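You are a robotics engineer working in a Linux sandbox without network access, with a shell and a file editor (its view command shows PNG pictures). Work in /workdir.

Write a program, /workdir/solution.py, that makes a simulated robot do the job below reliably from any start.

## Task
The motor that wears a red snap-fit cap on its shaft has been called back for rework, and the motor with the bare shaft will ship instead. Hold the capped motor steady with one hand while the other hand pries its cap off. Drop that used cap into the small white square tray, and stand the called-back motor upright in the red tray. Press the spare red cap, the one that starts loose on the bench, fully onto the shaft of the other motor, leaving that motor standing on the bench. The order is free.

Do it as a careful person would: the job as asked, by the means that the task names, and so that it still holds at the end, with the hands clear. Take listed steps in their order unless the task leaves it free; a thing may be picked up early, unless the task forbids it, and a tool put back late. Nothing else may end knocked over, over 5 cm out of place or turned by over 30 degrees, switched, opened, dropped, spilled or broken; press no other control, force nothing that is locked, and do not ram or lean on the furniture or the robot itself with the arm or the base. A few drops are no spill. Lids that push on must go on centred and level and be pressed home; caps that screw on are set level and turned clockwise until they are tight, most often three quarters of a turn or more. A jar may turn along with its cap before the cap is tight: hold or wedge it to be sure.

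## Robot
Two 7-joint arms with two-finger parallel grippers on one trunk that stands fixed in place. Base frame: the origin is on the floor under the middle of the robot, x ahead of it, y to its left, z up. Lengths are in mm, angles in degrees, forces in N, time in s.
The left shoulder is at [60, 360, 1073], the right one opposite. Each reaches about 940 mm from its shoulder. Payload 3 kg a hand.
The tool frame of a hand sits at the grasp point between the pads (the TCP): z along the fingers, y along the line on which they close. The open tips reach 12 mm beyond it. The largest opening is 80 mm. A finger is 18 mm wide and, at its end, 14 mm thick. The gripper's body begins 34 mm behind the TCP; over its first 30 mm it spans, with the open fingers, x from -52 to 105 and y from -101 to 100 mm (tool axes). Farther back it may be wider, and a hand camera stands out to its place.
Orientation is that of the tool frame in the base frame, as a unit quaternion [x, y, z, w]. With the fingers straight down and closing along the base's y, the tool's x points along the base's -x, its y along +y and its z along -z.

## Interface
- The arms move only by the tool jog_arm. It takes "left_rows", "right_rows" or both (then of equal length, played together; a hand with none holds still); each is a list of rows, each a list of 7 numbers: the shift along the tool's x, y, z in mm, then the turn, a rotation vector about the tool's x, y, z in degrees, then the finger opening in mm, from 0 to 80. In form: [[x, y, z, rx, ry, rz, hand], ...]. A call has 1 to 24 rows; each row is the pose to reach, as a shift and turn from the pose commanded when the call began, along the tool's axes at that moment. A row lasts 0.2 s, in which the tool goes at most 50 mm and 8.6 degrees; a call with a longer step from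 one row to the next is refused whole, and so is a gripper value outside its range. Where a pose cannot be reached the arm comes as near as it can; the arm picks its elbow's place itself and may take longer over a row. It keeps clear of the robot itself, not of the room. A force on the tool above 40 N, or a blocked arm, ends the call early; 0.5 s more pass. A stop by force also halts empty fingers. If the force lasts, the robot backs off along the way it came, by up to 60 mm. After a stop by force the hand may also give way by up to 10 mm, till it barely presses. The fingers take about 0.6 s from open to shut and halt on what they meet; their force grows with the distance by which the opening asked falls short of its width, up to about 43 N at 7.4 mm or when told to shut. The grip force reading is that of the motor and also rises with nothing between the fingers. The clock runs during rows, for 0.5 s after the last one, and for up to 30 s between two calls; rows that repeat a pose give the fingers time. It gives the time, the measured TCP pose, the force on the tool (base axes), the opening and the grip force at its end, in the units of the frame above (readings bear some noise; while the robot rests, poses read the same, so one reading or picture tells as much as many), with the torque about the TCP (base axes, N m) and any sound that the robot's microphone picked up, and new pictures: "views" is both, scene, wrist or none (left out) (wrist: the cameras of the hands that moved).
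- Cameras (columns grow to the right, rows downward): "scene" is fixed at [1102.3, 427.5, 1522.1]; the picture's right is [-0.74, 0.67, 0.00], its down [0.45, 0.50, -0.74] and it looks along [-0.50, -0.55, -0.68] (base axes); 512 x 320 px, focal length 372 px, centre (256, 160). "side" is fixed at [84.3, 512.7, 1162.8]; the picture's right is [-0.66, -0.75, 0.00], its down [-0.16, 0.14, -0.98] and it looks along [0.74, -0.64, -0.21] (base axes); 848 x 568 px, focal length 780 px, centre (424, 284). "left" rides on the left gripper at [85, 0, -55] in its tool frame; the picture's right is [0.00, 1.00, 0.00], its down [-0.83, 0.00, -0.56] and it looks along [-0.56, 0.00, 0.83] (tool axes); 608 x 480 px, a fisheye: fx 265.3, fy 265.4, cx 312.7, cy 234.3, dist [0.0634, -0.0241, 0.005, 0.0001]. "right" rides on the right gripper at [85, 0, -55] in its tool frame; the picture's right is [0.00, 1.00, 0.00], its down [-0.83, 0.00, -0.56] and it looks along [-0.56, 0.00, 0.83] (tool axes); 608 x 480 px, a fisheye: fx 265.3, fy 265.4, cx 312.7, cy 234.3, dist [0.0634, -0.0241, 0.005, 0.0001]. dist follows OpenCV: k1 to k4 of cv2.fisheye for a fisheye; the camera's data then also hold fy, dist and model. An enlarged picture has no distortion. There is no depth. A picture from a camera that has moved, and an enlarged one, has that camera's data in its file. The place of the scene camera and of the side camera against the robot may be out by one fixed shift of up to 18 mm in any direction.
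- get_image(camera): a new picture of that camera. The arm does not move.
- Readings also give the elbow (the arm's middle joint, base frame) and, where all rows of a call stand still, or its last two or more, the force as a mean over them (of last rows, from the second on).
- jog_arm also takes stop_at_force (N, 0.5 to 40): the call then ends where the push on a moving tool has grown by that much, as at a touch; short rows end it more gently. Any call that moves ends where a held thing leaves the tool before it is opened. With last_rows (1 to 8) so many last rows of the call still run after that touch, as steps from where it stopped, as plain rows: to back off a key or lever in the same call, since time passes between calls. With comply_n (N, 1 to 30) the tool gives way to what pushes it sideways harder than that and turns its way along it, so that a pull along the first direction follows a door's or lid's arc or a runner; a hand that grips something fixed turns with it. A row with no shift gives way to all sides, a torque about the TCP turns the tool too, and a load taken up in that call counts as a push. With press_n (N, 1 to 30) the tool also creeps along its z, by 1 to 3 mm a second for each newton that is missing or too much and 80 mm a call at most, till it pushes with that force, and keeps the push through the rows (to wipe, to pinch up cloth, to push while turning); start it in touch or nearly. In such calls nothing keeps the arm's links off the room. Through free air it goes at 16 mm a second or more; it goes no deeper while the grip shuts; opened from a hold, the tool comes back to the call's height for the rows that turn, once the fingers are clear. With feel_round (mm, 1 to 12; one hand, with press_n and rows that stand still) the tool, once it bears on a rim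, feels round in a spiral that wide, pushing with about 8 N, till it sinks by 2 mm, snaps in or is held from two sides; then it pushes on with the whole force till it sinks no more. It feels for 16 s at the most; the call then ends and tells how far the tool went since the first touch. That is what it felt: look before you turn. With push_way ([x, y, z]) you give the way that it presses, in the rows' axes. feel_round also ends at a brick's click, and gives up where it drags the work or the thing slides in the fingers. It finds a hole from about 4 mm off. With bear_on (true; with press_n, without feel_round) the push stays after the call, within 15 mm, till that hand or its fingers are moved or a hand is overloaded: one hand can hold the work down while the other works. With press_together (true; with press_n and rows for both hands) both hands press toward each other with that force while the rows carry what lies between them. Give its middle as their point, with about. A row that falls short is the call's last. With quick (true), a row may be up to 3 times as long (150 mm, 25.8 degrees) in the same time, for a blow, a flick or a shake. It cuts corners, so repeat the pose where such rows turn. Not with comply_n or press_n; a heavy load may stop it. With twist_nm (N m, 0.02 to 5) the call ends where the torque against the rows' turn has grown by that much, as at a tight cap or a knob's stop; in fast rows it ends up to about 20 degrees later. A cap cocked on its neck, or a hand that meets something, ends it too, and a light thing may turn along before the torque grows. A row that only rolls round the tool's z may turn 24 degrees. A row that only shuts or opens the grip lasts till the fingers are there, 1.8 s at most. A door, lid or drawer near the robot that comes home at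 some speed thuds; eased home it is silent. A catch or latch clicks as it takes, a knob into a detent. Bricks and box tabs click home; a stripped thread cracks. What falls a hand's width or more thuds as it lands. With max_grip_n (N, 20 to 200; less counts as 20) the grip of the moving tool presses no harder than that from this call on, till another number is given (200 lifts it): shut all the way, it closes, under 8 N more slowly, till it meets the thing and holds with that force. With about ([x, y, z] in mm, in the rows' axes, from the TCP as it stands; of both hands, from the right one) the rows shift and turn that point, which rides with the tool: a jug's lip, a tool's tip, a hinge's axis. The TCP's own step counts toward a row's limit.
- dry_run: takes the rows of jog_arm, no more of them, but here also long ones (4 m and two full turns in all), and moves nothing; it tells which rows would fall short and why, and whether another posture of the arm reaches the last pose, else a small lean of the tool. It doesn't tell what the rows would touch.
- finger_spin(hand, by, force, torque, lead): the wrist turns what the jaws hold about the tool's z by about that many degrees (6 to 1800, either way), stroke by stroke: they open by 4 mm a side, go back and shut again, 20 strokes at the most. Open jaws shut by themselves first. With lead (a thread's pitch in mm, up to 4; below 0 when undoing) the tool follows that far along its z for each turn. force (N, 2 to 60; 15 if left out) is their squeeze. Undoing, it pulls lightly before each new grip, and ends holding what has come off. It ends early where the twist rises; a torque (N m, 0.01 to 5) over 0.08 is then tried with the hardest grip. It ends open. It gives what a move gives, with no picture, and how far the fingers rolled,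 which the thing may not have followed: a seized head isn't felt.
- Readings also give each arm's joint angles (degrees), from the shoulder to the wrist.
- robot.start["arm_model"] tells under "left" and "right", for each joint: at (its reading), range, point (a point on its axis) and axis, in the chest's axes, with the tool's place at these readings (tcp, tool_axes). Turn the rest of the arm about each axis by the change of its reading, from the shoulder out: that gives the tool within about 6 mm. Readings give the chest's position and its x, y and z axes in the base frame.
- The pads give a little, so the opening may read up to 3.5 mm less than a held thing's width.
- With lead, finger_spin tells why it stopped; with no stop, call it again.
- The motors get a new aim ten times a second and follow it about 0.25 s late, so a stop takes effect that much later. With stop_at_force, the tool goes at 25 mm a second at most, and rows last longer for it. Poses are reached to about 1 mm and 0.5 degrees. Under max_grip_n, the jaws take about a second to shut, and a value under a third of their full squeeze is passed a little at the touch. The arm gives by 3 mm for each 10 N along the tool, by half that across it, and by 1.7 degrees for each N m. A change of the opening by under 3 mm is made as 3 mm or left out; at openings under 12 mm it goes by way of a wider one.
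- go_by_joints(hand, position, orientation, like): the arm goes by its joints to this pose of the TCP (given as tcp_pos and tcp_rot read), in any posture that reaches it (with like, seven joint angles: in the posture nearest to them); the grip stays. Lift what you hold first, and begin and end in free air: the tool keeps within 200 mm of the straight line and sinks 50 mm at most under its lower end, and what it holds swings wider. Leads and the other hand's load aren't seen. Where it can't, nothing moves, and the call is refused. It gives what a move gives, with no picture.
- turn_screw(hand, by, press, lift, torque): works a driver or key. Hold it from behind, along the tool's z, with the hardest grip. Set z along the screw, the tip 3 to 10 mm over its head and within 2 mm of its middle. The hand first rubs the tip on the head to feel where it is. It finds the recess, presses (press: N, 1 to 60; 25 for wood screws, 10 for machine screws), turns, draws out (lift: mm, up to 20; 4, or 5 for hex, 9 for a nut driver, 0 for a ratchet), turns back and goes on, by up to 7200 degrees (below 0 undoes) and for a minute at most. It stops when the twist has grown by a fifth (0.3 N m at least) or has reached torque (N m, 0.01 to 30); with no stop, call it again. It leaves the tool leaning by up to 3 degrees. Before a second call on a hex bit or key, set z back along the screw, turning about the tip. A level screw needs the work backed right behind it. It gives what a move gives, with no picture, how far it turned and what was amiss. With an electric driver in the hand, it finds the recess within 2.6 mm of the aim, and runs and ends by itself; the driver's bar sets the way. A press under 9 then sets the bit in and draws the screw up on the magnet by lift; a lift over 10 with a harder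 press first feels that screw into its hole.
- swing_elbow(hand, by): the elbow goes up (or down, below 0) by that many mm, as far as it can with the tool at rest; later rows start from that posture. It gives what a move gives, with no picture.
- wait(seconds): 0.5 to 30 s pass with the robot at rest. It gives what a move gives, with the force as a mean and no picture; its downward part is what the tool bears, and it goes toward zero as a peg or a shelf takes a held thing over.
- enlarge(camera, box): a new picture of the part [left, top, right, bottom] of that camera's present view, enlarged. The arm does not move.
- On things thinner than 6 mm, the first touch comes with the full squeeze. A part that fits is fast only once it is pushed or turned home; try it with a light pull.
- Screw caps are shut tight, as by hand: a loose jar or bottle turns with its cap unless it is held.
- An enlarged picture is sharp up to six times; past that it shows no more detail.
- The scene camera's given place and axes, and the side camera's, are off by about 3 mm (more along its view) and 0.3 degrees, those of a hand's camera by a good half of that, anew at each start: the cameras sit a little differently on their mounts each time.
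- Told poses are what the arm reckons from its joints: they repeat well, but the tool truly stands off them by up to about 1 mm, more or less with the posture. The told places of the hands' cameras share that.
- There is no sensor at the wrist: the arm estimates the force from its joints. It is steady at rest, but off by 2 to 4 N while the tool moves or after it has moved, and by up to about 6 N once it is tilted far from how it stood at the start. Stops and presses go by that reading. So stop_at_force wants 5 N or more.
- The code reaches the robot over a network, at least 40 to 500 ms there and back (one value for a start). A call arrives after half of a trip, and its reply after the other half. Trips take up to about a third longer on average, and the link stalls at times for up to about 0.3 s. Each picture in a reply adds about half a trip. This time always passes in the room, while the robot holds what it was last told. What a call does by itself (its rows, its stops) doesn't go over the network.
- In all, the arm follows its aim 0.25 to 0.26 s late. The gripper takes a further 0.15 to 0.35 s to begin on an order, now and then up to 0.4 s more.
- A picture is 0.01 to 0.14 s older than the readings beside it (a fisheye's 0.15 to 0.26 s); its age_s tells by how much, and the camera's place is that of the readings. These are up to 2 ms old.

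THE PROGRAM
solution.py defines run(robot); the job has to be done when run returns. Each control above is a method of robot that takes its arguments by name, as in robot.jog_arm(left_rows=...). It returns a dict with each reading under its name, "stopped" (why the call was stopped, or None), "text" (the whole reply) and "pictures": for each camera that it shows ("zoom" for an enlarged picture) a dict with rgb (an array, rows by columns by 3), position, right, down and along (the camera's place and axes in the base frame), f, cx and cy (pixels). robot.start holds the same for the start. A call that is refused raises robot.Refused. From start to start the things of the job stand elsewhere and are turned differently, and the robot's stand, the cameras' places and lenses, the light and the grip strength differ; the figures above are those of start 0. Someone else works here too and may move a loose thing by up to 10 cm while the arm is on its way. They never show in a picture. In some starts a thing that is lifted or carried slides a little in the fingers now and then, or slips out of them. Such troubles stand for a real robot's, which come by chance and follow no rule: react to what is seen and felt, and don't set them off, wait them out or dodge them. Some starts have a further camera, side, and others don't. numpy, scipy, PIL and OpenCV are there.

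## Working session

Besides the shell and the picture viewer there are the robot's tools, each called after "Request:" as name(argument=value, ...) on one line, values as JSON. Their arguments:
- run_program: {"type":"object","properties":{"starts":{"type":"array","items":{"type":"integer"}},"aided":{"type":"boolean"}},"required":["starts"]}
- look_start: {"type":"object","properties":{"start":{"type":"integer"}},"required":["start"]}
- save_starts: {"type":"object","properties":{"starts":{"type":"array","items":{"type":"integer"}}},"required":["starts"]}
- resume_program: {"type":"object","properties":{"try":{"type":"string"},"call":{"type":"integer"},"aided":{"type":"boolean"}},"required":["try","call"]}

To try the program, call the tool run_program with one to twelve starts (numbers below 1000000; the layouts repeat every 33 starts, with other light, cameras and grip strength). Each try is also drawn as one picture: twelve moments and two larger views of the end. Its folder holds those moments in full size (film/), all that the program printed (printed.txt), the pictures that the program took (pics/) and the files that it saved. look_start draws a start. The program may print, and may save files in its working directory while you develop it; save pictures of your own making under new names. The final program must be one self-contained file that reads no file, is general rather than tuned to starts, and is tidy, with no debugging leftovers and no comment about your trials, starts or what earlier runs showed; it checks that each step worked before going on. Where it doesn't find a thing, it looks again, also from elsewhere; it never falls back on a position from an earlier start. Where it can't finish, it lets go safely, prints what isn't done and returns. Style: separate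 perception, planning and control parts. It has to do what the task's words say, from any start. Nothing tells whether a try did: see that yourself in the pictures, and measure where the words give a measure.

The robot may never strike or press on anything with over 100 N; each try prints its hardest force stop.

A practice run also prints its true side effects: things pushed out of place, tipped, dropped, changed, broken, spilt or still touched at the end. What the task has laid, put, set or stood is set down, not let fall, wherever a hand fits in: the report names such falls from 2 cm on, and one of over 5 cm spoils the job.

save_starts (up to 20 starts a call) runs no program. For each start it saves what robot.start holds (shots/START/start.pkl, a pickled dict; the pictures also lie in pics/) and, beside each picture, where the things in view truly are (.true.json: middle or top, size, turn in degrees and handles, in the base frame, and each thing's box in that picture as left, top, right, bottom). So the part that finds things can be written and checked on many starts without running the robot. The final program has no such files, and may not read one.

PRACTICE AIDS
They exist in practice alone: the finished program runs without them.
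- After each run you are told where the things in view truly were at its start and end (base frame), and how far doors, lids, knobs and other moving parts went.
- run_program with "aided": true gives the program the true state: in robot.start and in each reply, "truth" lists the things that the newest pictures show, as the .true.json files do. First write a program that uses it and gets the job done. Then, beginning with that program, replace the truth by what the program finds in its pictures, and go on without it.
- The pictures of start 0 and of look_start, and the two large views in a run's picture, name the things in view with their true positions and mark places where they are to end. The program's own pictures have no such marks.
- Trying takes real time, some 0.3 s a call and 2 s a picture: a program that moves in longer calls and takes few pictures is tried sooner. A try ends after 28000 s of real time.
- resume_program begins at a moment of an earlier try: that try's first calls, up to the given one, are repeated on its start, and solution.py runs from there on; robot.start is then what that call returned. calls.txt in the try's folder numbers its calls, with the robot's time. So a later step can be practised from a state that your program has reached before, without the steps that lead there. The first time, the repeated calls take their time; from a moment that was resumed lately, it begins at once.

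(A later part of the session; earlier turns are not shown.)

```bash
cd /workdir && cat src/a_head.py src/b1_shapes.py src/b2_view.py
```

```text
"""Swap the shaft caps of two motors with two hands.

One hand holds the capped motor while the other pulls its cap off. The used cap
goes into the white tray, the motor into the red tray, and the spare cap is
pressed onto the other motor.

Parts: geometry, perception, robot model, planning, control, and the job itself.
Lengths are in mm, angles in degrees, forces in N.
"""
import itertools
from collections import defaultdict
from dataclasses import dataclass, replace
from functools import cached_property, partial
from typing import Callable

import cv2
import numpy as np
from scipy import ndimage
from scipy.spatial.distance import cdist
from scipy.spatial.transform import Rotation

HANDS = ("left", "right")
OTHER = {"left": "right", "right": "left"}
UP = np.array([0.0, 0.0, 1.0])


class Setback(Exception):
    """A step did not work; the job takes stock and tries again."""


# =============================================================================
# Geometry
# =============================================================================

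def unit(v):
    return v / (np.linalg.norm(v, axis=-1, keepdims=True) + 1e-12)


def turn(axis, degrees):
    """Rotation matrices about one unit axis, for one angle or many."""
    x, y, z = axis
    cross = np.array([[0, -z, y], [z, 0, -x], [-y, x, 0]])
    angle = np.radians(np.asarray(degrees, float))[..., None, None]
    return np.eye(3) + np.sin(angle) * cross + (1 - np.cos(angle)) * (cross @ cross)


def from_rotvec(degrees):
    return Rotation.from_rotvec(degrees, degrees=True).as_matrix()


def to_rotvec(matrix):
    return Rotation.from_matrix(matrix).as_rotvec(degrees=True)


def heading(degrees):
    return np.array([np.cos(np.radians(degrees)), np.sin(np.radians(degrees)), 0.0])


def azimuth(v):
    return np.degrees(np.arctan2(v[..., 1], v[..., 0]))


def wrap(degrees, period=360.0):
    return (degrees + period / 2) % period - period / 2


def lattice(*axes):
    """All combinations of the values on the axes, one point a row."""
    return np.stack(np.meshgrid(*axes, indexing="ij"), -1).reshape(-1, len(axes)).astype(float)


@dataclass(frozen=True, eq=False)
class Pose:
    p: np.ndarray
    R: np.ndarray

    def __matmul__(self, other):
        return Pose(self.p + self.R @ other.p, self.R @ other.R)

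    def inverse(self):
        return Pose(-self.p @ self.R, self.R.T)

    def to_world(self, points):
        return np.asarray(points, float) @ self.R.T + self.p

    def to_local(self, points):
        return (points - self.p) @ self.R

    def shifted(self, shift):
        return Pose(self.p + shift, self.R)

    def gap(self, other):
        """Distance and angle to another pose."""
        return np.linalg.norm(other.p - self.p), np.linalg.norm(to_rotvec(self.R.T @ other.R))

    def steps_to(self, other, mm, degrees):
        """Even steps to another pose, which is the last of them."""
        distance, angle = self.gap(other)
        count = int(max(distance / mm, angle / degrees)) + 1
        swing = to_rotvec(self.R.T @ other.R)
        return [Pose(self.p + s * (other.p - self.p), self.R @ from_rotvec(s * swing))
                for s in np.arange(1, count + 1) / count]


def steps_along(poses, mm, degrees):
    return [step for a, b in zip(poses, poses[1:]) for step in a.steps_to(b, mm, degrees)]


def tool_axes(toward, lean, camera_ahead):
    """Fingers that close level and lean from straight down toward an azimuth."""
    down = np.diag([1.0, -1.0, -1.0] if camera_ahead else [-1.0, 1.0, -1.0])
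    return turn(UP, toward) @ turn((0, 1, 0), -lean) @ down


def box_distance(points, low, high, rounding=0.0):
    """Signed distance to a box whose edges are rounded."""
    low, high = np.asarray(low, float), np.asarray(high, float)
    d = np.abs(points - (low + high) / 2) - (high - low) / 2 + rounding
    return np.linalg.norm(np.maximum(d, 0), axis=-1) + np.minimum(d.max(-1), 0) - rounding


def prism_distance(points, half_x, half_y, corner, bottom, top):
    """Signed distance to an upright prism over a rectangle with round corners."""
    side = box_distance(points[..., :2], (-half_x, -half_y), (half_x, half_y), corner)
    ends = np.maximum(bottom - points[..., 2], points[..., 2] - top)
    return np.hypot(np.maximum(side, 0), np.maximum(ends, 0)) + np.minimum(np.maximum(side, ends), 0)


# =============================================================================
# Shapes of the things; each has its origin in the middle of its foot
# =============================================================================

MOTOR_HALF, MOTOR_TOP, SHAFT_TOP = 30.0, 84.0, 111.6
CAP_RADIUS, CAP_LENGTH = 8.7, 24.2
CAP_SEAT = 91.4          # height of a seated cap's mouth over the motor's foot
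TRAY_FLOOR, TRAY_RIM = 4.0, 12.0


def circle(radius, centre=(0.0, 0.0), count=24):
    angle = np.arange(count) * 2 * np.pi / count
    return radius * np.stack([np.cos(angle), np.sin(angle)], 1) + centre


def round_square(half):
    ring = circle(1.0)
    return half * np.sign(ring) * np.abs(ring) ** 0.4


def rectangle(half_x, half_y, centre=(0.0, 0.0)):
    return np.array([[1, 1], [-1, 1], [-1, -1], [1, -1]]) * [half_x, half_y] + np.array(centre)


class Solid:
    """A convex part between a lower and an upper outline, with a colour class."""

    def __init__(self, lower, upper, bottom, top, colour):
        self.colour = colour
        self.lower = np.column_stack([lower, np.full(len(lower), bottom)])
        self.upper = np.column_stack([upper, np.full(len(upper), top)])
        sides = unit(np.cross(np.roll(self.lower, -1, 0) - self.lower, self.upper - self.lower))
        self.normals = np.vstack([sides, -UP, UP])
        self.offsets = np.r_[np.sum(sides * self.lower, 1), -bottom, top]

    def edges(self, eye):
        """Start and end points of the rims and outlines that face the eye."""
        facing = self.normals @ eye > self.offsets
        side = facing[:-2]
        low, high, outline = side | facing[-2], side | facing[-1], side != np.roll(side, 1)
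        starts = np.vstack([self.lower[low], self.upper[high], self.lower[outline]])
        ends = np.vstack([np.roll(self.lower, -1, 0)[low], np.roll(self.upper, -1, 0)[high], self.upper[outline]])
        return starts, ends

    def entry(self, eye, rays):
        """How many ray lengths from the eye each ray enters; infinity where it misses."""
        slope = rays @ self.normals.T
        at = (self.offsets - self.normals @ eye) / np.where(slope == 0, 1e-12, slope)
        enter = np.where(slope < 0, at, 0).max(1)
        leave = np.where(slope >= 0, at, np.inf).min(1)
        return np.where(enter < leave, enter, np.inf)


@dataclass(frozen=True, eq=False)
class Rest:
    """A way to lie on the bench, and the outlines that it shows from above at one level."""
    pose: Pose
    symmetry: float
    level: float
    colour: str
    outlines: tuple


@dataclass(frozen=True, eq=False)
class Shape:
    solids: tuple
    prisms: tuple      # its bulk, as arguments of prism_distance
    rests: tuple
    height: float
    hollow: tuple = None

    @property
    def width(self):
        return 2 * self.prisms[0][1]

    def distance(self, points):
        bulk = np.min([prism_distance(points, *prism) for prism in self.prisms], 0)
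        if self.hollow is None:
            return bulk
        return np.maximum(bulk, -prism_distance(points, *self.hollow, 0, TRAY_FLOOR, 1e4))

    def entry(self, eye, rays):
        return np.array([solid.entry(eye, rays) for solid in self.solids])

    def edge_points(self, eye, pitch):
        """Points on the edges that the eye sees, with the edges' directions."""
        starts, ends = (np.vstack(part) for part in zip(*(solid.edges(eye) for solid in self.solids)))
        runs = ends - starts
        stops = np.r_[0, np.cumsum(np.linalg.norm(np.cross(runs, unit(starts - eye)), axis=1))]
        marks = np.arange(pitch / 2, stops[-1], pitch)
        index = np.searchsorted(stops, marks) - 1
        points = starts[index] + runs[index] * ((marks - stops[index]) / np.diff(stops)[index])[:, None]
        rays = points - eye
        open_ = self.entry(eye, rays).min(0) > 1 - 1.0 / np.linalg.norm(rays, axis=1)
        return points[open_], unit(runs[index][open_])

    @cached_property
    def balls(self):
        """Small balls over the surface, for the clearance of a carried thing."""
        rings = []
        for half_x, half_y, corner, bottom, top in self.prisms:
            ring = circle(half_x - 2, count=8) if corner == half_x else round_square(1.0) * [half_x, half_y]
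            for z in np.linspace(bottom + 2, top - 2, int((top - bottom) / 22) + 2):
                rings.append(np.column_stack([ring, np.tile([z, 2.0], (len(ring), 1))]))
        return np.vstack(rings)


UPRIGHT = Pose(np.zeros(3), np.eye(3))


def on_side(length, radius):
    return Pose(np.array([-length / 2, 0.0, radius]), turn((0, 1, 0), 90))


def upside_down(height):
    return Pose(height * UP, turn((0, 1, 0), 180))


def column(outline, bottom, top, colour):
    return Solid(outline, outline, bottom, top, colour)


def cap_solid(mouth):
    return Solid(circle(CAP_RADIUS), circle(7.9), mouth, mouth + CAP_LENGTH, "red")


def motor_shape(capped):
    body = round_square(MOTOR_HALF)
    solids = [column(round_square(MOTOR_HALF - 0.3), 0, 74, "dark"),
              column(body, 74, MOTOR_TOP - 1, "any"),
              Solid(body, round_square(MOTOR_HALF - 1), MOTOR_TOP - 1, MOTOR_TOP, "pale"),
              Solid(circle(15.9), circle(15.2), MOTOR_TOP, MOTOR_TOP + 2.6, "pale"),
              cap_solid(CAP_SEAT) if capped else column(circle(3.9), MOTOR_TOP + 3, SHAFT_TOP - 0.6, "any")]
    solids += [column(circle(3.4, at, 8), MOTOR_TOP, MOTOR_TOP + 0.5, "any") for at in rectangle(21.5, 21.5)]
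    tip = (CAP_RADIUS,) * 3 + (MOTOR_TOP, CAP_SEAT + CAP_LENGTH) if capped else (4, 4, 4, MOTOR_TOP, SHAFT_TOP)
    rests = (Rest(UPRIGHT, 90, MOTOR_TOP, "pale", (round_square(MOTOR_HALF),)),
             Rest(on_side(MOTOR_TOP, MOTOR_HALF), 360, 48, "dark", (rectangle(37, 29, (-5, 0)),)))
    return Shape(tuple(solids), ((MOTOR_HALF, MOTOR_HALF, 12, 0, MOTOR_TOP), tip), rests, MOTOR_TOP)


def tray_shape(half_x, half_y, height, colour):
    hollow = (half_x - TRAY_RIM, half_y - TRAY_RIM)
    body = rectangle(half_x - 8, half_y - 8)
    solids = (column(body, 0, height - 9, colour),
              column(rectangle(half_x, half_y), height - 9, height, colour),
              column(rectangle(*hollow), height, height + 0.01, colour))
    symmetry = 90 if half_x == half_y else 180
    rests = (Rest(UPRIGHT, symmetry, height, colour, (rectangle(half_x, half_y), rectangle(*hollow))),
             Rest(upside_down(height), symmetry, height, colour, (body,)))
    return Shape(solids, ((half_x, half_y, 0, 0, height),), rests, height, hollow)


BARE_MOTOR, CAPPED_MOTOR = motor_shape(False), motor_shape(True)
RED_TRAY, WHITE_TRAY = tray_shape(100, 75, 45, "red"), tray_shape(60, 60, 40, "pale")
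CAP = Shape((cap_solid(0), column(circle(4.3), -0.01, 0, "red")), ((CAP_RADIUS,) * 3 + (0, CAP_LENGTH),),
            (Rest(UPRIGHT, 1, 16, "red", (circle(8.5),)),
             Rest(on_side(CAP_LENGTH, 8), 360, 8, "red", (rectangle(12.5, 8),)),
             Rest(upside_down(CAP_LENGTH), 1, 16, "red", (circle(8.5),))), CAP_LENGTH)


@dataclass(frozen=True, eq=False)
class Thing:
    shape: Shape
    pose: Pose

    @property
    def middle(self):
        return self.pose.to_world([0, 0, self.shape.height / 2])

    @property
    def axis(self):
        return self.pose.R[:, 2]

    @property
    def upright(self):
        return self.axis[2] > 0.97

    def at(self, pose):
        return Thing(self.shape, pose)

    def distance(self, points):
        return self.shape.distance(self.pose.to_local(points))

    def twins(self):
        """The poses about its own axis in which it looks the same."""
        step = max(self.shape.rests[0].symmetry, 10)
        return [Pose(self.pose.p, self.pose.R @ swing) for swing in turn(UP, np.arange(0, 360, step))]

    def is_off(self, earlier):
        """Whether it has moved by more than the cameras' errors explain."""
        turned = min(twin.gap(earlier.pose)[1] for twin in self.twins())
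        return np.linalg.norm(self.middle - earlier.middle) > 7 or turned > 10

    def contains(self, other):
        """Whether this tray has the other thing within its walls."""
        return self.upright and bool((np.abs(self.pose.to_local(other.middle)[:2]) < self.shape.hollow).all())


# =============================================================================
# Perception
# =============================================================================

def ramp(value, zero, one):
    return np.clip((value - zero) / (one - zero), 0, 1)


def sample(image, uv):
    """Bilinear values of a picture at pixel positions of any array shape."""
    flat = uv.reshape(-1, 2).astype(np.float32)
    padded = np.resize(flat, (len(flat) // 1024 + 1, 1024, 2))
    values = cv2.remap(image, padded, None, cv2.INTER_LINEAR, borderMode=cv2.BORDER_REPLICATE)
    return values.reshape((-1,) + image.shape[2:])[:len(flat)].reshape(uv.shape[:-1] + image.shape[2:])


class View:
    """One picture: its camera, its colour classes, and what the robot hides in it."""

    STRIDE = 4
    FISHEYE_LIMIT = np.radians(62)

    def __init__(self, picture, robot_balls):
        self.rgb = np.asarray(picture["rgb"], np.float32)
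        self.size = np.array(self.rgb.shape[1::-1])
        axes = np.column_stack([picture["right"], picture["down"], picture["along"]])
        self.camera = Pose(np.array(picture["position"], float), axes)
        self.eye = self.camera.p
        self.focal = np.array([picture["f"], picture.get("fy", picture["f"])])
        self.centre = np.array([picture["cx"], picture["cy"]]) - 0.5
        self.bend = np.array(picture["dist"]) if picture.get("model") == "fisheye" else None
        self.robot_balls = robot_balls

    def _bent(self, angle):
        return angle * np.polyval(np.r_[self.bend[::-1], 1], angle ** 2)

    def project(self, points):
        """Pixel positions; far outside the picture for points outside the lens's field."""
        local = self.camera.to_local(points)
        if self.bend is None:
            scale, inside = 1 / np.maximum(local[..., 2], 1), local[..., 2] > 1
        else:
            off_axis = np.hypot(local[..., 0], local[..., 1]) + 1e-9
            angle = np.arctan2(off_axis, local[..., 2])
            scale, inside = self._bent(angle) / off_axis, angle < self.FISHEYE_LIMIT
        return np.where(inside[..., None], self.centre + self.focal * local[..., :2] * scale[..., None], -1e3)

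    def rays(self, uv):
        plane = (uv - self.centre) / self.focal
        if self.bend is not None:
            radius = np.linalg.norm(plane, axis=-1, keepdims=True) + 1e-9
            angles = np.linspace(0, 1.5, 150)
            plane = plane * np.tan(np.interp(radius, self._bent(angles), angles)) / radius
        return unit(np.concatenate([plane, np.ones(plane.shape[:-1] + (1,))], -1)) @ self.camera.R.T

    def mm_per_pixel(self, point):
        return np.linalg.norm(point - self.eye) / self.focal[0]

    @cached_property
    def _robot_depth(self):
        columns, rows = (np.arange(self.STRIDE / 2, n + self.STRIDE, self.STRIDE) for n in self.size)
        rays = self.rays(lattice(columns, rows)).astype(np.float32)
        depth = np.full(len(rays), np.inf, np.float32)
        for *centre, radius in self.robot_balls:
            offset = (centre - self.eye).astype(np.float32)
            radius += 1.0 if radius < 5 else 3.0
            if np.linalg.norm(offset) > radius + 15:
                along = rays @ offset
                hit = (along > 0) & (offset @ offset - along ** 2 < radius ** 2)
                depth[hit] = np.minimum(depth[hit], along[hit])
        return depth.reshape(len(columns), len(rows))

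    def locate(self, points):
        """Pixel positions of the points, and which are in the picture and not behind the robot."""
        uv = self.project(points)
        inside = ((uv > 2) & (uv < self.size - 3)).all(-1)
        cell = (np.clip(uv, 0, self.size - 1) / self.STRIDE).astype(int)
        nearer = np.linalg.norm(points - self.eye, axis=-1) < self._robot_depth[cell[..., 0], cell[..., 1]]
        return uv, inside & nearer

    @cached_property
    def _white(self):
        """A hand camera has the white gripper along its lower edge; else the brightest greys serve."""
        if self.bend is not None:
            width, height = self.size
            return np.median(self.rgb[height - 40:height - 10, width // 2 - 60:width // 2 + 60], (0, 1))
        pixels = self.rgb[::3, ::3].reshape(-1, 3)
        greys = pixels[pixels.min(1) > np.maximum(0.75 * pixels.max(1), 120)]
        return np.median(greys, 0) if len(greys) > 200 else np.full(3, 170.0)

    @cached_property
    def colours(self):
        """How well each pixel fits each colour class, from 0 to 1."""
        log = np.log((cv2.GaussianBlur(self.rgb, (0, 0), 0.8) + 6) / (self._white + 6)).astype(np.float32)
        over_red, over_blue, light = log[..., 1] - log[..., 0], log[..., 1] - log[..., 2], log.max(-1)
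        tint = np.median(np.r_[over_blue[(over_red > 0.17) & (over_blue > 0.05)], np.full(500, 0.25)])
        green = ramp(over_red, 0.08, 0.2) * ramp(over_blue, 0.25 * tint, 0.55 * tint)
        red = ramp(-over_red, 0.55, 0.9)
        brown = ramp(-over_red, 0.02, 0.12) * ramp(over_blue, 0.1, 0.2) * (1 - red)
        grey = ramp(np.abs(over_red + 0.02), 0.24, 0.12) * ramp(np.abs(over_blue - 0.02), 0.26, 0.15)
        dark = ramp(light, -0.8, -1.1) * ramp(np.abs(over_red - 0.05), 0.4, 0.2) * (1 - green)
        return {"green": green, "red": red, "brown": brown, "pale": grey * ramp(light, -1.15, -0.85), "dark": dark,
                "any": np.full_like(red, 0.7)}

    @cached_property
    def gradients(self):
        tones = cv2.GaussianBlur(np.sqrt(self.rgb + 10) * 16, (0, 0), 1.2 if self.bend is None else 0.7)
        return [cv2.Sobel(tones, cv2.CV_32F, *order, scale=1 / 8) for order in ((1, 0), (0, 1))]


def unhidden(view, points, others):
    """Which points none of the other things hides from the camera."""
    free = np.ones(len(points), bool)
    for other in others:
        eye = other.pose.to_local(view.eye)
        entry = other.shape.entry(eye, other.pose.to_local(points) - eye).min(0)
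        hidden = entry < 0.99
        if other.shape.hollow and other.upright and hidden.any():
            at = eye + np.where(hidden, entry, 0)[:, None] * (other.pose.to_local(points) - eye)
            hidden &= (np.abs(at[:, :2]) > other.shape.hollow).any(1)
        free &= ~hidden
    return free


def match_edges(thing, view, reach, others):
    """For points on the thing's edges: the offset in mm to the picture's edge, and its strength.

    Also gives the points, and the direction in space along which each offset counts.
    """
    scale = view.mm_per_pixel(thing.middle)
    pitch = max(1.5 * scale, thing.shape.prisms[0][0] / 25)
    local, runs = thing.shape.edge_points(thing.pose.to_local(view.eye), pitch)
    points, runs = thing.pose.to_world(local), runs @ thing.pose.R.T
    keep = view.locate(points)[1] & unhidden(view, points, others)
    points, runs = points[keep], runs[keep]
    across = unit(np.cross(runs, points - view.eye))
    uv = view.project(points)
    along = unit(view.project(points + 0.1 * runs) - uv)
    normal = along[:, ::-1] * [-1, 1]
    pixels_per_mm = 10 * np.sum((view.project(points + 0.1 * across) - uv) * normal, 1)
    offsets = np.linspace(-1, 1, 25) * max(reach, 2.5 * scale)
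    probes = uv[:, None] + (pixels_per_mm[:, None] * offsets)[..., None] * normal[:, None]
    dx, dy = (sample(g, probes) for g in view.gradients)
    crossing, lengthwise = (np.linalg.norm(dx * d[:, None, :1] + dy * d[:, None, 1:], axis=-1) for d in (normal, along))
    before, here, after = crossing[:, :-2], crossing[:, 1:-1], crossing[:, 2:]
    peak = (here >= before) & (here > after) & (here > 1.5 * lengthwise[:, 1:-1])
    merit = peak * np.sqrt(here) * (1 - 0.6 * np.abs(offsets[1:-1]) / offsets[-1])
    best = (np.arange(len(points)), merit.argmax(1))
    between = (before - after)[best] / np.minimum(2 * (before - 2 * here + after)[best], -1e-6)
    offset = offsets[1:-1][best[1]] + np.clip(between, -0.5, 0.5) * (offsets[1] - offsets[0])
    return offset, peak[best] * ramp(here[best], 1.0, 5.0), points, across


ON_BENCH = (30.0, 30.0, 0.01, 0.01, 0.01, 20.0)    # how far a fit may shift and turn a thing
ANY_HEIGHT = (30.0, 30.0, 10.0, 0.01, 0.01, 20.0)
IN_FINGERS = (5.0, 0.5, 5.0, 0.3, 8.0, 0.3)


def fit(thing, views, freedom=ON_BENCH, reach=5.0, others=(), axes=np.eye(3)):
    """Move the thing, along and about the given axes, till its edges lie on the pictures' edges."""
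    freedom, moved = np.array(freedom), np.zeros(6)
    for search in np.geomspace(reach, 0.7, 9):
        normal, pull = np.diag(1 / freedom ** 2), -moved / freedom ** 2
        if thing.shape is CAP:    # it is round, so it is not turned about its axis
            normal[3:, 3:] += 1e4 * np.outer(thing.axis @ axes, thing.axis @ axes)
        middle = thing.middle
        for view in views:
            offset, strength, points, across = match_edges(thing, view, search, others)
            spread = max(0.4 * search, view.mm_per_pixel(middle))
            weight = strength / (spread ** 2 + offset ** 2) / 4
            effect = np.hstack([across @ axes, np.radians(np.cross(points - middle, across)) @ axes])
            normal += effect.T @ (effect * weight[:, None])
            pull += effect.T @ (weight * offset)
        step = np.linalg.solve(normal, pull)
        moved += step
        swing = from_rotvec(axes @ step[3:])
        thing = thing.at(Pose(middle + axes @ step[:3] + swing @ (thing.pose.p - middle), swing @ thing.pose.R))
    return thing


def colour_match(thing, view, others):
    """Sums and counts of the class values on the thing, and of its main class just beside it."""
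    prism = thing.shape.prisms[0]
    radius = 1.25 * np.linalg.norm([prism[0], prism[1], prism[4] / 2])
    sight = unit(thing.middle - view.eye)
    across = unit(np.cross(sight, [0.6, 0.8, 0.0]))
    steps = np.linspace(-radius, radius, 36)
    rays = thing.middle + lattice(steps, steps) @ [across, np.cross(sight, across)] - view.eye
    entries = thing.shape.entry(thing.pose.to_local(view.eye), rays @ thing.pose.R)
    on = np.isfinite(entries.min(0))
    points = view.eye + rays * np.where(on, entries.min(0), 1.0)[:, None]
    uv, seen = view.locate(points)
    seen &= unhidden(view, points, others)
    values = np.array([sample(view.colours[solid.colour], uv) for solid in thing.shape.solids])
    beside = ndimage.binary_dilation(on.reshape(36, 36), iterations=3).ravel() & ~on
    beside &= (points + 200 * unit(rays))[:, 2] < thing.middle[2] - prism[0]    # not the far background
    inside = values[entries.argmin(0), np.arange(len(rays))][on & seen]
    outside = sample(view.colours[thing.shape.rests[0].colour], uv)[beside & seen]
    return np.array([inside.sum(), len(inside), outside.sum(), len(outside), (on & seen).sum() / max(on.sum(), 1)])


@dataclass(frozen=True)
class Evidence:
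    edges: float     # share of the edges that the pictures show
    colour: float    # how far the colours agree, on the thing and beside it
    seen: float      # how much of the thing is in sight, summed over the pictures

    @property
    def score(self):
        return self.edges * max(self.colour, 0.0) * min(self.seen / 0.3, 1.0)


def evidence(thing, views, others=()):
    hits, sums = [np.zeros(1)], np.zeros(5)
    for view in views:
        slack = max(1.0, 1.6 * view.mm_per_pixel(thing.middle))
        offset, strength, _, _ = match_edges(thing, view, 2 * slack, others)
        hits.append(strength * ramp(np.abs(offset), 1.3 * slack, 0.7 * slack))
        sums += colour_match(thing, view, others)
    colour = sums[0] / max(sums[1], 1) - 0.7 * sums[2] / max(sums[3], 1)
    return Evidence(np.concatenate(hits).mean(), colour, sums[4])


def finger_shape(opening):
    """The two fingertips in the tool's frame."""
    solids = []
    for side in (-1, 1):
        def section(half_x, inner, outer):
            return rectangle(half_x, (outer - inner) / 2, (0, side * (opening + inner + outer) / 2))
        solids += [column(section(8.8, 0, 10), -4.2, 10.8, "dark"),
                   column(section(8.8, 10, 14.5), -4.2, 10.8, "pale"),
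                   Solid(section(10.5, 17, 25.5), section(9, 7.3, 15.8), -21.2, -4.2, "pale")]
    return Shape(tuple(solids), ((9, 9, 0, -5, 10),), (), 0.0)


def mount_error(picture, tool, opening):
    """How far a hand camera truly sits from its told place, judged by the fingers; in tool axes."""
    view = View(picture, np.zeros((0, 4)))
    tries = []
    for shift in lattice([-2.5, 0, 2.5], [-2.5, 0, 2.5], [0]) @ view.camera.R.T:
        fingers = fit(Thing(finger_shape(opening), tool.shifted(shift)), [view], (5, 5, 5, 0.01, 0.01, 0.01), 2.5)
        offset, strength, _, _ = match_edges(fingers, view, 1.0, ())
        tries.append((np.mean(strength * ramp(np.abs(offset), 0.7, 0.2)), -tool.to_local(fingers.pose.p)))
    return max(tries, key=lambda found: found[0])[1]
```

```bash
cd /workdir && cat src/b3_scene.py src/b4_stock.py src/c_robot.py
```

```text
class Grid:
    """Square cells over a part of the room, seen from above."""

    def __init__(self, low, high, cell):
        self.low, self.cell = np.array(low, float), cell
        self.xy = np.stack(np.meshgrid(*(np.arange(a, b, cell) for a, b in zip(low, high)), indexing="ij"), -1)

    def at_height(self, z):
        return np.dstack([self.xy, np.full(self.xy.shape[:2], z)])

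    def read(self, values, points):
        index = np.moveaxis((points[..., :2] - self.low) / self.cell, -1, 0)
        return ndimage.map_coordinates(values, index.reshape(2, -1), order=1).reshape(points.shape[:-1])

    def colour(self, views, z, name):
        """A colour class on a level plane: its value and whether it is seen, for each view."""
        located = [view.locate(self.at_height(z)) for view in views]
        seen = np.array([seen for _, seen in located])
        return seen * np.array([sample(view.colours[name], uv) for view, (uv, _) in zip(views, located)]), seen


ROOM = ((0.0, -1300.0), (1250.0, 1300.0))


def rough_bench_height(views, below):
    """The level at which the pictures agree best on where the green mat is."""
    grid = Grid(*ROOM, 12.0)

    def discord(z):
        green, seen = grid.colour(views, z, "green")
        count = np.maximum(seen.sum(0), 1)
        mean = green.sum(0) / count
        return np.sum(seen * (green - mean) ** 2) / max(np.sum(mean * (count - 1)), 1e-6) + (mean.sum() < 500)

    return min(np.arange(below - 450, below - 120, 5.0), key=discord)


class Bench:
    """The bench's height and extent, its bare mat, and the cartons and devices that stand about."""

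    CELL, LAYERS = 10.0, 25

    def __init__(self, views, z):
        self.views, self.z = views, z
        self.grid = Grid(*ROOM, self.CELL)
        green, seen = self.grid.colour(views, z, "green")
        share = green.sum(0) / np.maximum(seen.sum(0), 1)
        labels, count = ndimage.label(ndimage.binary_opening(share > 0.6))
        if not count:
            raise Setback("the bench is not in sight")
        sizes = np.bincount(labels.ravel())[1:]
        mat = np.isin(labels, 1 + np.flatnonzero(sizes > 0.1 * sizes.max()))
        hull = cv2.convexHull(np.argwhere(mat)[:, ::-1].astype(np.int32))
        top = cv2.fillConvexPoly(np.zeros(mat.shape, np.uint8), hull, 1) > 0
        self.to_edge = self.CELL * (ndimage.distance_transform_edt(top) - ndimage.distance_transform_edt(~top))
        self.bare = top & (share > 0.3)

    def region(self, margin):
        cells = self.grid.xy[self.to_edge > -margin]
        return cells.min(0), cells.max(0)

    def inset(self, points):
        """How far inside the bench's edge the points are."""
        return self.grid.read(self.to_edge, points)

    @property
    def _next_door(self):
        """The cells beside and behind the mat, where the devices of the next tables may stand."""
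        depths = (self.grid.xy @ heading(toward)[:2] for toward in range(-80, 81, 2))
        depth = max(depths, key=lambda depth: depth[self.to_edge > 0].min())
        return (self.to_edge < -130) & (depth > depth[self.to_edge > 0].min() + 130)

    @cached_property
    def _to_foreign(self):
        masks = [cv2.dilate(cv2.medianBlur(view.colours["brown"], 5), np.ones((7, 7))) for view in self.views]
        near = self.to_edge > -400
        filled = np.zeros(near.shape + (self.LAYERS + 12,), bool)
        for layer in range(2, self.LAYERS):
            points = self.grid.at_height(self.z + layer * self.CELL)[near]
            located = [view.locate(points) for view in self.views]
            votes = sum(seen * (sample(mask, uv) > 0.5) for mask, (uv, seen) in zip(masks, located))
            filled[near, layer] = (votes >= 2) & (votes >= 0.79 * sum(seen for _, seen in located))
        feet = ndimage.binary_opening(filled[..., 2:6].all(-1) & ~self.bare)
        overhang = ndimage.distance_transform_edt(~feet) * self.CELL
        flaps = 10 + 70 * ramp(np.arange(filled.shape[2]) * self.CELL, 110, 160)
        filled &= overhang[..., None] <= flaps
        filled[self._next_door, :17] = True
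        return (ndimage.distance_transform_edt(~filled) * self.CELL).astype(np.float32)

    def to_foreign(self, points):
        """Distance to the nearest carton or device."""
        index = (points - np.r_[self.grid.low, self.z]).reshape(-1, 3).T / self.CELL
        return ndimage.map_coordinates(self._to_foreign, index, order=1, mode="nearest").reshape(points.shape[:-1])


def plan_view(views, grid, z, colour):
    """The views laid over each other on a level plane: edge direction (two channels) and a colour class."""
    total, weights = 0.0, 1e-3
    points = grid.at_height(z)
    for view in views:
        uv, seen = view.locate(points)
        tones = np.sqrt(sample(view.rgb, uv) + 10) * 16
        dx, dy = (cv2.Sobel(tones, cv2.CV_32F, *order, scale=1 / 8) for order in ((0, 1), (1, 0)))
        power = np.sum(dx * dx + dy * dy, -1) + 150
        layers = [np.sum(dx * dx - dy * dy, -1) / power, np.sum(2 * dx * dy, -1) / power,
                  sample(view.colours[colour], uv)]
        weight = ndimage.binary_erosion(seen) * unit(view.eye - points)[..., 2] ** 3
        total, weights = total + weight * np.array(layers), weights + weight
    return (total / weights).astype(np.float32)


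def bench_height(views, below):
    """The level at which the flat things on the mat fall on each other in all views."""
    bench = Bench(views, rough_bench_height(views, below))
    grid = Grid(*bench.region(30), 4.0)
    on_mat = bench.inset(grid.at_height(bench.z)) > -30
    levels = bench.z + np.arange(-28, 13, 2.0)
    sharpness = np.array([np.sum(plan_view(views, grid, z, "green")[:2, on_mat] ** 2) for z in levels])
    return levels[np.argmax(sharpness - np.linspace(sharpness[0], sharpness[-1], len(levels)))]


def stencil(rest, yaw, cell):
    """Kernels that answer to a thing's outlines and colour in a plan view."""
    half = int((np.linalg.norm(rest.outlines[0], axis=1).max() + 12) / cell) + 1
    kernels = np.zeros((3, 2 * half + 1, 2 * half + 1), np.float32)
    outlines = [outline @ turn(UP, yaw)[:2, :2].T / cell + half for outline in rest.outlines]
    starts = np.vstack(outlines)
    runs = np.vstack([np.roll(outline, -1, 0) for outline in outlines]) - starts
    stops = np.r_[0, np.cumsum(np.linalg.norm(runs, axis=1))]
    marks = np.arange(0.1, stops[-1], 0.3)
    index = np.searchsorted(stops, marks) - 1
    points = starts[index] + unit(runs[index]) * (marks - stops[index])[:, None]
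    angle = 2 * np.radians(azimuth(runs[index]))
    for kernel, value in zip(kernels, (-np.cos(angle), -np.sin(angle))):
        np.add.at(kernel, tuple(np.rint(points).astype(int).T), value / len(marks))
    corners = np.rint(16 * outlines[0][:, ::-1]).astype(np.int32)
    inside = cv2.fillConvexPoly(np.zeros(kernels.shape[1:], np.uint8), corners, 1, shift=4) > 0
    beside = ndimage.binary_dilation(inside, iterations=int(10 / cell)) & ~inside
    kernels[2] = inside / inside.sum() - 0.6 * beside / beside.sum()
    return kernels


def proposals(rest, views, region, z, allowed, count):
    """The likeliest poses of a thing that lies in this way on a surface at height z."""
    radius = np.linalg.norm(rest.outlines[0], axis=1).max()
    grid = Grid(*region, float(np.clip(radius / 15, 2.0, 4.0)))
    layers = plan_view(views, grid, z + rest.level, rest.colour)
    yaws = np.arange(0, rest.symmetry, np.degrees(1.8 * grid.cell / radius))
    best, best_yaw = np.full(layers.shape[1:], -1.0), np.zeros(layers.shape[1:])
    for yaw in yaws:
        answer = sum(cv2.filter2D(layer, -1, kernel, borderType=cv2.BORDER_CONSTANT)
                     for layer, kernel in zip(layers, stencil(rest, yaw, grid.cell)))
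        best_yaw[answer > best] = yaw
        best = np.maximum(best, answer)
    peaks = np.argwhere((best == ndimage.maximum_filter(best, int(radius / grid.cell) | 1)) & (best > 0.4))
    peaks = sorted(map(tuple, peaks), key=lambda peak: -best[peak])
    spots = [Pose(np.r_[grid.xy[peak], z], turn(UP, best_yaw[peak])) for peak in peaks]
    return [spot @ rest.pose for spot in spots if allowed(spot.p)][:count]


def seated_cap(motor):
    return Thing(CAP, motor.pose.shifted(CAP_SEAT * motor.axis))


def is_motor(shape):
    return shape in (BARE_MOTOR, CAPPED_MOTOR)


def with_true_tip(thing, views, others):
    """A motor capped or bare, as the pictures show it; any other thing as it is."""
    if not is_motor(thing.shape):
        return thing
    capped = evidence(seated_cap(thing), views, others).colour > 0.42
    return Thing(CAPPED_MOTOR if capped else BARE_MOTOR, thing.pose)


GOOD_MATCH, SURE_MATCH = 0.25, 0.45
SHAPES = {"tray": RED_TRAY, "rework": CAPPED_MOTOR, "shipping": BARE_MOTOR, "cup": WHITE_TRAY, "spare": CAP, "used": CAP}
LOOKALIKES = (("tray",), ("rework", "shipping"), ("cup",), ("spare", "used"))
WEARER = {"used": "rework", "spare": "shipping"}


def find(shape, views, region, levels, allowed, others, freedom):
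    """The things of this shape that lie in a region on one of these levels, best first."""
    found = []
    for z, rest in itertools.product(levels, shape.rests):
        for pose in proposals(rest, views, region, z, allowed, 4):
            if any(other.shape.hollow and other.contains(Thing(shape, pose)) for other in others):
                pose = pose.shifted(TRAY_FLOOR * UP)
            thing = fit(with_true_tip(Thing(shape, pose), views, others), views, freedom, others=others)
            thing = with_true_tip(thing, views, others)
            if all(other.distance(thing.middle) > 3 for other in others):
                found.append((evidence(thing, views, others).score * (1.0 if thing.upright else 0.9), thing))
    chosen = []
    for score, thing in sorted(found, key=lambda match: -match[0]):
        if score > GOOD_MATCH and all(other.distance(thing.middle) > 0.6 * shape.prisms[0][0] for other in chosen):
            chosen.append(thing)
    return chosen


def all_but(things, name):
    return [thing for other, thing in things.items() if other != name]


def is_worn(name, things):
    return WEARER.get(name) in things and things[WEARER[name]].shape is CAPPED_MOTOR


def unaccounted(things):
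    return [name for name in SHAPES if name not in things and not is_worn(name, things)]


def name_things(names, found, known):
    """Tell lookalikes apart by where they were last, or at first sight by their shape."""
    def misfit(name, thing):
        if name in known:
            return np.sqrt(np.linalg.norm(thing.middle - known[name].middle)) + 20 * (thing.shape is not known[name].shape)
        return 30.0 if thing.shape is SHAPES[name] else np.inf

    found = found[:len(names)]
    order = min(itertools.permutations(names, len(found)), key=lambda order: sum(map(misfit, order, found)))
    return {name: thing for name, thing in zip(order, found) if misfit(name, thing) < np.inf}


def take_stock(views, bench, known, within_reach):
    """The things that views of the whole bench show, by name."""
    things = {}
    for name, thing in known.items():
        others = all_but(known, name)
        thing = fit(with_true_tip(thing, views, others), views, ANY_HEIGHT, others=others)
        if evidence(thing, views, others).score > SURE_MATCH:
            things[name] = thing

    def allowed(foot):
        if foot[2] > bench.z + MOTOR_HALF:
            return any(is_motor(thing.shape) and thing.distance(foot) < 6 for thing in things.values())
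        return bench.inset(foot) > -40 and within_reach(foot)

    for names in LOOKALIKES:
        missing = [name for name in unaccounted(things) if name in names]
        if missing:
            shape = SHAPES[missing[0]]
            levels = (bench.z, bench.z + MOTOR_TOP) if shape is CAP and known else (bench.z,)
            found = find(shape, views, bench.region(110), levels, allowed, list(things.values()), ANY_HEIGHT)
            things.update(name_things(missing, found, known))
    return things


def track(name, view, things, bench):
    """A known thing as one view shows it, at its place or near it; None if it does not show."""
    thing, others = things[name], all_but(things, name)
    here = fit(thing, [view], others=others)
    if evidence(here, [view], others).score > SURE_MATCH and not here.is_off(thing):
        return here
    region = (thing.middle[:2] - 240, thing.middle[:2] + 240)
    found = find(thing.shape, [view], region, (bench.z,),
                 lambda foot: np.linalg.norm(foot[:2] - thing.middle[:2]) < 130, others, ON_BENCH)
    nearby = [here, fit(thing, [view], ANY_HEIGHT, others=others)]
    scored = [(evidence(match, [view], others).score - 0.1 * (match in found), match) for match in nearby + found[:1]]
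    score, best = max(scored, key=lambda match: match[0])
    return thing.at(best.pose) if score > GOOD_MATCH else None


def in_sight(name, view, things):
    return evidence(things[name], [view], all_but(things, name)).seen > 0.6


def in_plain_sight(name, view, things):
    sight = view.eye - things[name].middle
    steep_enough = np.hypot(*sight[:2]) < min(120 + 1.5 * sight[2], 450)
    stowed = any(other.shape.hollow and other.contains(things[name]) for other in all_but(things, name))
    return steep_enough and not stowed and in_sight(name, view, things)


def find_in_fingers(believed, view, axes):
    """A held thing as the view shows it; between the pads of a tool with these axes it can only slide or swing."""
    middle, tries = believed.middle, []
    for x, z, swing in sorted(lattice([0, -6, 6], [0, -7, 7], [0, -18, 18]), key=np.count_nonzero):
        R = turn(axes[:, 1], swing)
        guess = believed.at(Pose(middle + axes @ [x, 0, z] + R @ (believed.pose.p - middle), R @ believed.pose.R))
        thing = fit(guess, [view], IN_FINGERS, 3.0, axes=axes)
        tries.append((evidence(thing, [view]).edges, thing))
        if tries[-1][0] > 0.75:
            break
    edges, thing = max(tries, key=lambda match: match[0])
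    return thing if edges > 0.35 else None


# =============================================================================
# Robot model
# =============================================================================

def balls(xs, ys, zs, radius):
    """Rows of x, y, z and radius."""
    return lattice(xs, ys, zs, [radius])


CAMERA_PLACE = np.array([85.0, 0.0, -55.0])
GRIPPER_BALLS = np.vstack([
    balls([-12, 12], np.linspace(-93, 93, 17), [-42], 8),
    balls([0], np.linspace(-82, 82, 9), [-60], 22),
    balls([0], np.linspace(-78, 78, 7), [-90], 27),
    balls([-47, -34], [-16, 0, 16], [-50, -64, -78], 6),
    balls([92], [0], [-65], 20),
    [[73, 0, -76, 9], [58, 0, -83, 9], [43, 0, -90, 9], [0, 65, -128, 26], [0, -82, -115, 18]],
    [[0, 0, -128, 48], [0, 0, -160, 48], [0, 0, -207, 58], [0, 0, -255, 52]]])
FINGER_BALLS = np.vstack([balls([-5, 5], [4, 10], [-2, 8], 4.5), [[0, 14, -12, 10], [0, 17, -26, 11]]])


def hand_balls(opening):
    """Balls that fill the hand, in the tool's frame; the fingers come first."""
    finger = FINGER_BALLS + [0, opening / 2, 0, 0]
    return np.vstack([finger, finger * [1, -1, 1, 1], GRIPPER_BALLS])


def placed_balls(local, p, R):
    """Balls of a body's frame at many poses of that body."""
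    centres = local[:, :3] @ np.swapaxes(R, -1, -2) + p[..., None, :]
    return np.concatenate([centres, np.broadcast_to(local[:, 3:], centres.shape[:-1] + (1,))], -1)


def ball_gap(a, b):
    return (cdist(a[:, :3], b[:, :3]) - a[:, 3:] - b[:, 3]).min()


def stacked(poses):
    return np.array([pose.p for pose in poses]), np.array([pose.R for pose in poses])


class ArmModel:
    """Kinematics and bulk of one arm; joint angles come in rows of seven."""

    LEVER = 300.0      # weighs a turn of the tool against a shift
    MARGIN = np.array([8.0, 5.0, 8.0, 5.0, 8.0, 6.0, 7.0])

    def __init__(self, start, hand):
        model = start["arm_model"][hand]
        chest = Pose(np.array(start["chest position"]), np.array(start["chest axes"]).T)
        self.home = np.array(model["at"], float)
        self.low, self.high = np.array(model["range"], float).T
        self.points = chest.to_world(model["point"])
        self.axes = unit(np.array(model["axis"]) @ chest.R.T)
        axes = chest.R @ np.array(model["tool_axes"]).T
        self.tool = Pose(chest.to_world(model["tcp"]), from_rotvec(to_rotvec(axes)))
        self.shoulder = self.points[1]
        self.link_balls = self._link_balls()
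        bends = np.tile(self.home, (90, 1))
        bends[:, 3] = np.arange(90)
        spans = np.linalg.norm(self._chain(bends)[2][:, 5] - self.shoulder, axis=1)
        self.low[3] = spans.argmax() + 4.0
        self.span = spans.max()
        self.wrist = self.tool.to_local(self.points[5])
        self.reach = self.span + np.linalg.norm(self.wrist)

    def _link_balls(self):
        """Balls of the upper arm and the forearm, by the joint that carries them."""
        shoulder, upper, elbow, wrist = self.points[1:5]
        along = self.axes[4] * np.sign(self.axes[4] @ (wrist - elbow))
        side = self.axes[5]
        upper_arm = [[*(shoulder + s * (upper - shoulder)), 72] for s in (0.5, 0.75)]
        upper_arm += [[*(elbow + s * self.axes[3]), 62] for s in (-55, 0, 55)]
        forearm = [[*(wrist - back * along + out * side), radius] for back, out, radius in (
            (320, 0, 65), (265, 0, 62), (215, 10, 60), (165, 55, 48), (115, 80, 42),
            (65, 88, 42), (0, 75, 56), (0, 35, 57), (0, 0, 57))]
        return {2: np.array(upper_arm), 4: np.array(forearm)}

    def _chain(self, q):
        """Each link's turn and shift from its home, and each joint's point and axis."""
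        R, t = np.tile(np.eye(3), (len(q), 1, 1)), np.zeros((len(q), 3))
        links = []
        for i in range(7):
            point, axis = R @ self.points[i] + t, R @ self.axes[i]
            R = R @ turn(self.axes[i], q[:, i] - self.home[i])
            t = point - R @ self.points[i]
            links.append((R, t, point, axis))
        return [np.stack(part, 1) for part in zip(*links)]

    def _tool(self, R, t):
        return R[:, 6] @ self.tool.p + t[:, 6], R[:, 6] @ self.tool.R

    def pose(self, q):
        p, R = self._tool(*self._chain(np.atleast_2d(q))[:2])
        return Pose(p[0], R[0])

    def balls(self, q, opening):
        R, t, _, _ = self._chain(np.atleast_2d(q))
        parts = [placed_balls(hand_balls(opening), *self._tool(R, t))]
        parts += [placed_balls(local, t[:, i], R[:, i]) for i, local in self.link_balls.items()]
        return np.concatenate(parts, 1)

    def may_reach(self, pose):
        """A quick first test: the fingers point downward and not back, and the wrist is within the arm's span."""
        x, y, z = pose.to_local(self.shoulder)
        to_wrist = np.hypot(np.hypot(x, y) - np.hypot(*self.wrist[:2]), z - self.wrist[2])
        return pose.R[2, 2] < -0.1 and to_wrist < self.span

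    def slack(self, q):
        """How far the joints are from their limits, in margins."""
        return (np.minimum(q - self.low, self.high - q) / self.MARGIN).min(-1)

    def _step(self, q, p, R, settle):
        """One damped step toward the poses; also tells which are already met."""
        link_R, link_t, points, axes = self._chain(q)
        at_p, at_R = self._tool(link_R, link_t)
        error = np.hstack([(p - at_p) / self.LEVER, np.radians(to_rotvec(R @ np.swapaxes(at_R, 1, 2)))])
        size = np.linalg.norm(error, axis=1, keepdims=True)
        columns = np.concatenate([np.cross(axes, at_p[:, None] - points) / self.LEVER, axes], 2)
        jacobian = np.swapaxes(columns, 1, 2)
        drift = np.zeros(q.shape + (1,))
        drift[:, 2, 0] = -settle * np.radians(q[:, 2])
        wanted = (error * np.minimum(1, 0.4 / (size + 1e-9)))[..., None] - jacobian @ drift
        damping = (3e-4 + 0.05 * np.minimum(size, 0.4))[..., None] * np.eye(6)
        step = columns @ np.linalg.solve(jacobian @ columns + damping, wanted) + drift
        return q + np.degrees(step[..., 0]), size[:, 0] < 1.5e-3

    def solve(self, poses):
        """Elbow-up postures for many poses, and which of them are good."""
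        p, R = stacked(poses)
        q = np.tile([0.0, 30.0, 0.0, 95.0, 0.0, 45.0, 0.0], (len(p), 1))
        swing = azimuth(p - self.shoulder) - azimuth(self.pose(q[0]).p - self.shoulder)
        q[:, 0] = swing * self.axes[0, 2]
        link_R, link_t, _, axes = self._chain(q)
        at_R = self._tool(link_R, link_t)[1]
        rest = np.swapaxes(at_R, 1, 2) @ R
        roll = np.degrees(np.arctan2(rest[:, 1, 0] - rest[:, 0, 1], rest[:, 0, 0] + rest[:, 1, 1]))
        q[:, 6] = roll * np.sum(axes[:, 6] * at_R[:, :, 2], 1)
        met = np.zeros(len(p), bool)
        busy = np.linalg.norm(p - self.shoulder, axis=1) < self.reach
        for count in range(40):
            if not busy.any():
                break
            q[busy], met[busy] = self._step(q[busy], p[busy], R[busy], 0.15 * (count < 10))
            q[:, :6] = np.clip(q, self.low + 1.3 * self.MARGIN, self.high - 1.3 * self.MARGIN)[:, :6]
            busy &= ~met | (count < 10)
        middle = (self.low[6] + self.high[6]) / 2
        q[:, 6] = middle + wrap(q[:, 6] - middle)
        return q, met & (self.slack(q) > 1)

    def follow(self, q, poses):
        """Postures after a short straight move of each row to its pose, and which are good."""
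        p, R = stacked(poses)
        for _ in range(12):
            q, met = self._step(q, p, R, 0.0)
            q = np.clip(q, self.low + 0.3 * self.MARGIN, self.high - 0.3 * self.MARGIN)
            if met.all():
                break
        return q, met

    def trace(self, q, poses):
        """The postures along a path, or None if the arm cannot follow it."""
        postures = [np.atleast_2d(q)]
        for pose in poses:
            q, met = self.follow(postures[-1], [pose])
            if not met[0]:
                return None
            postures.append(q)
        return np.vstack(postures[1:])
```

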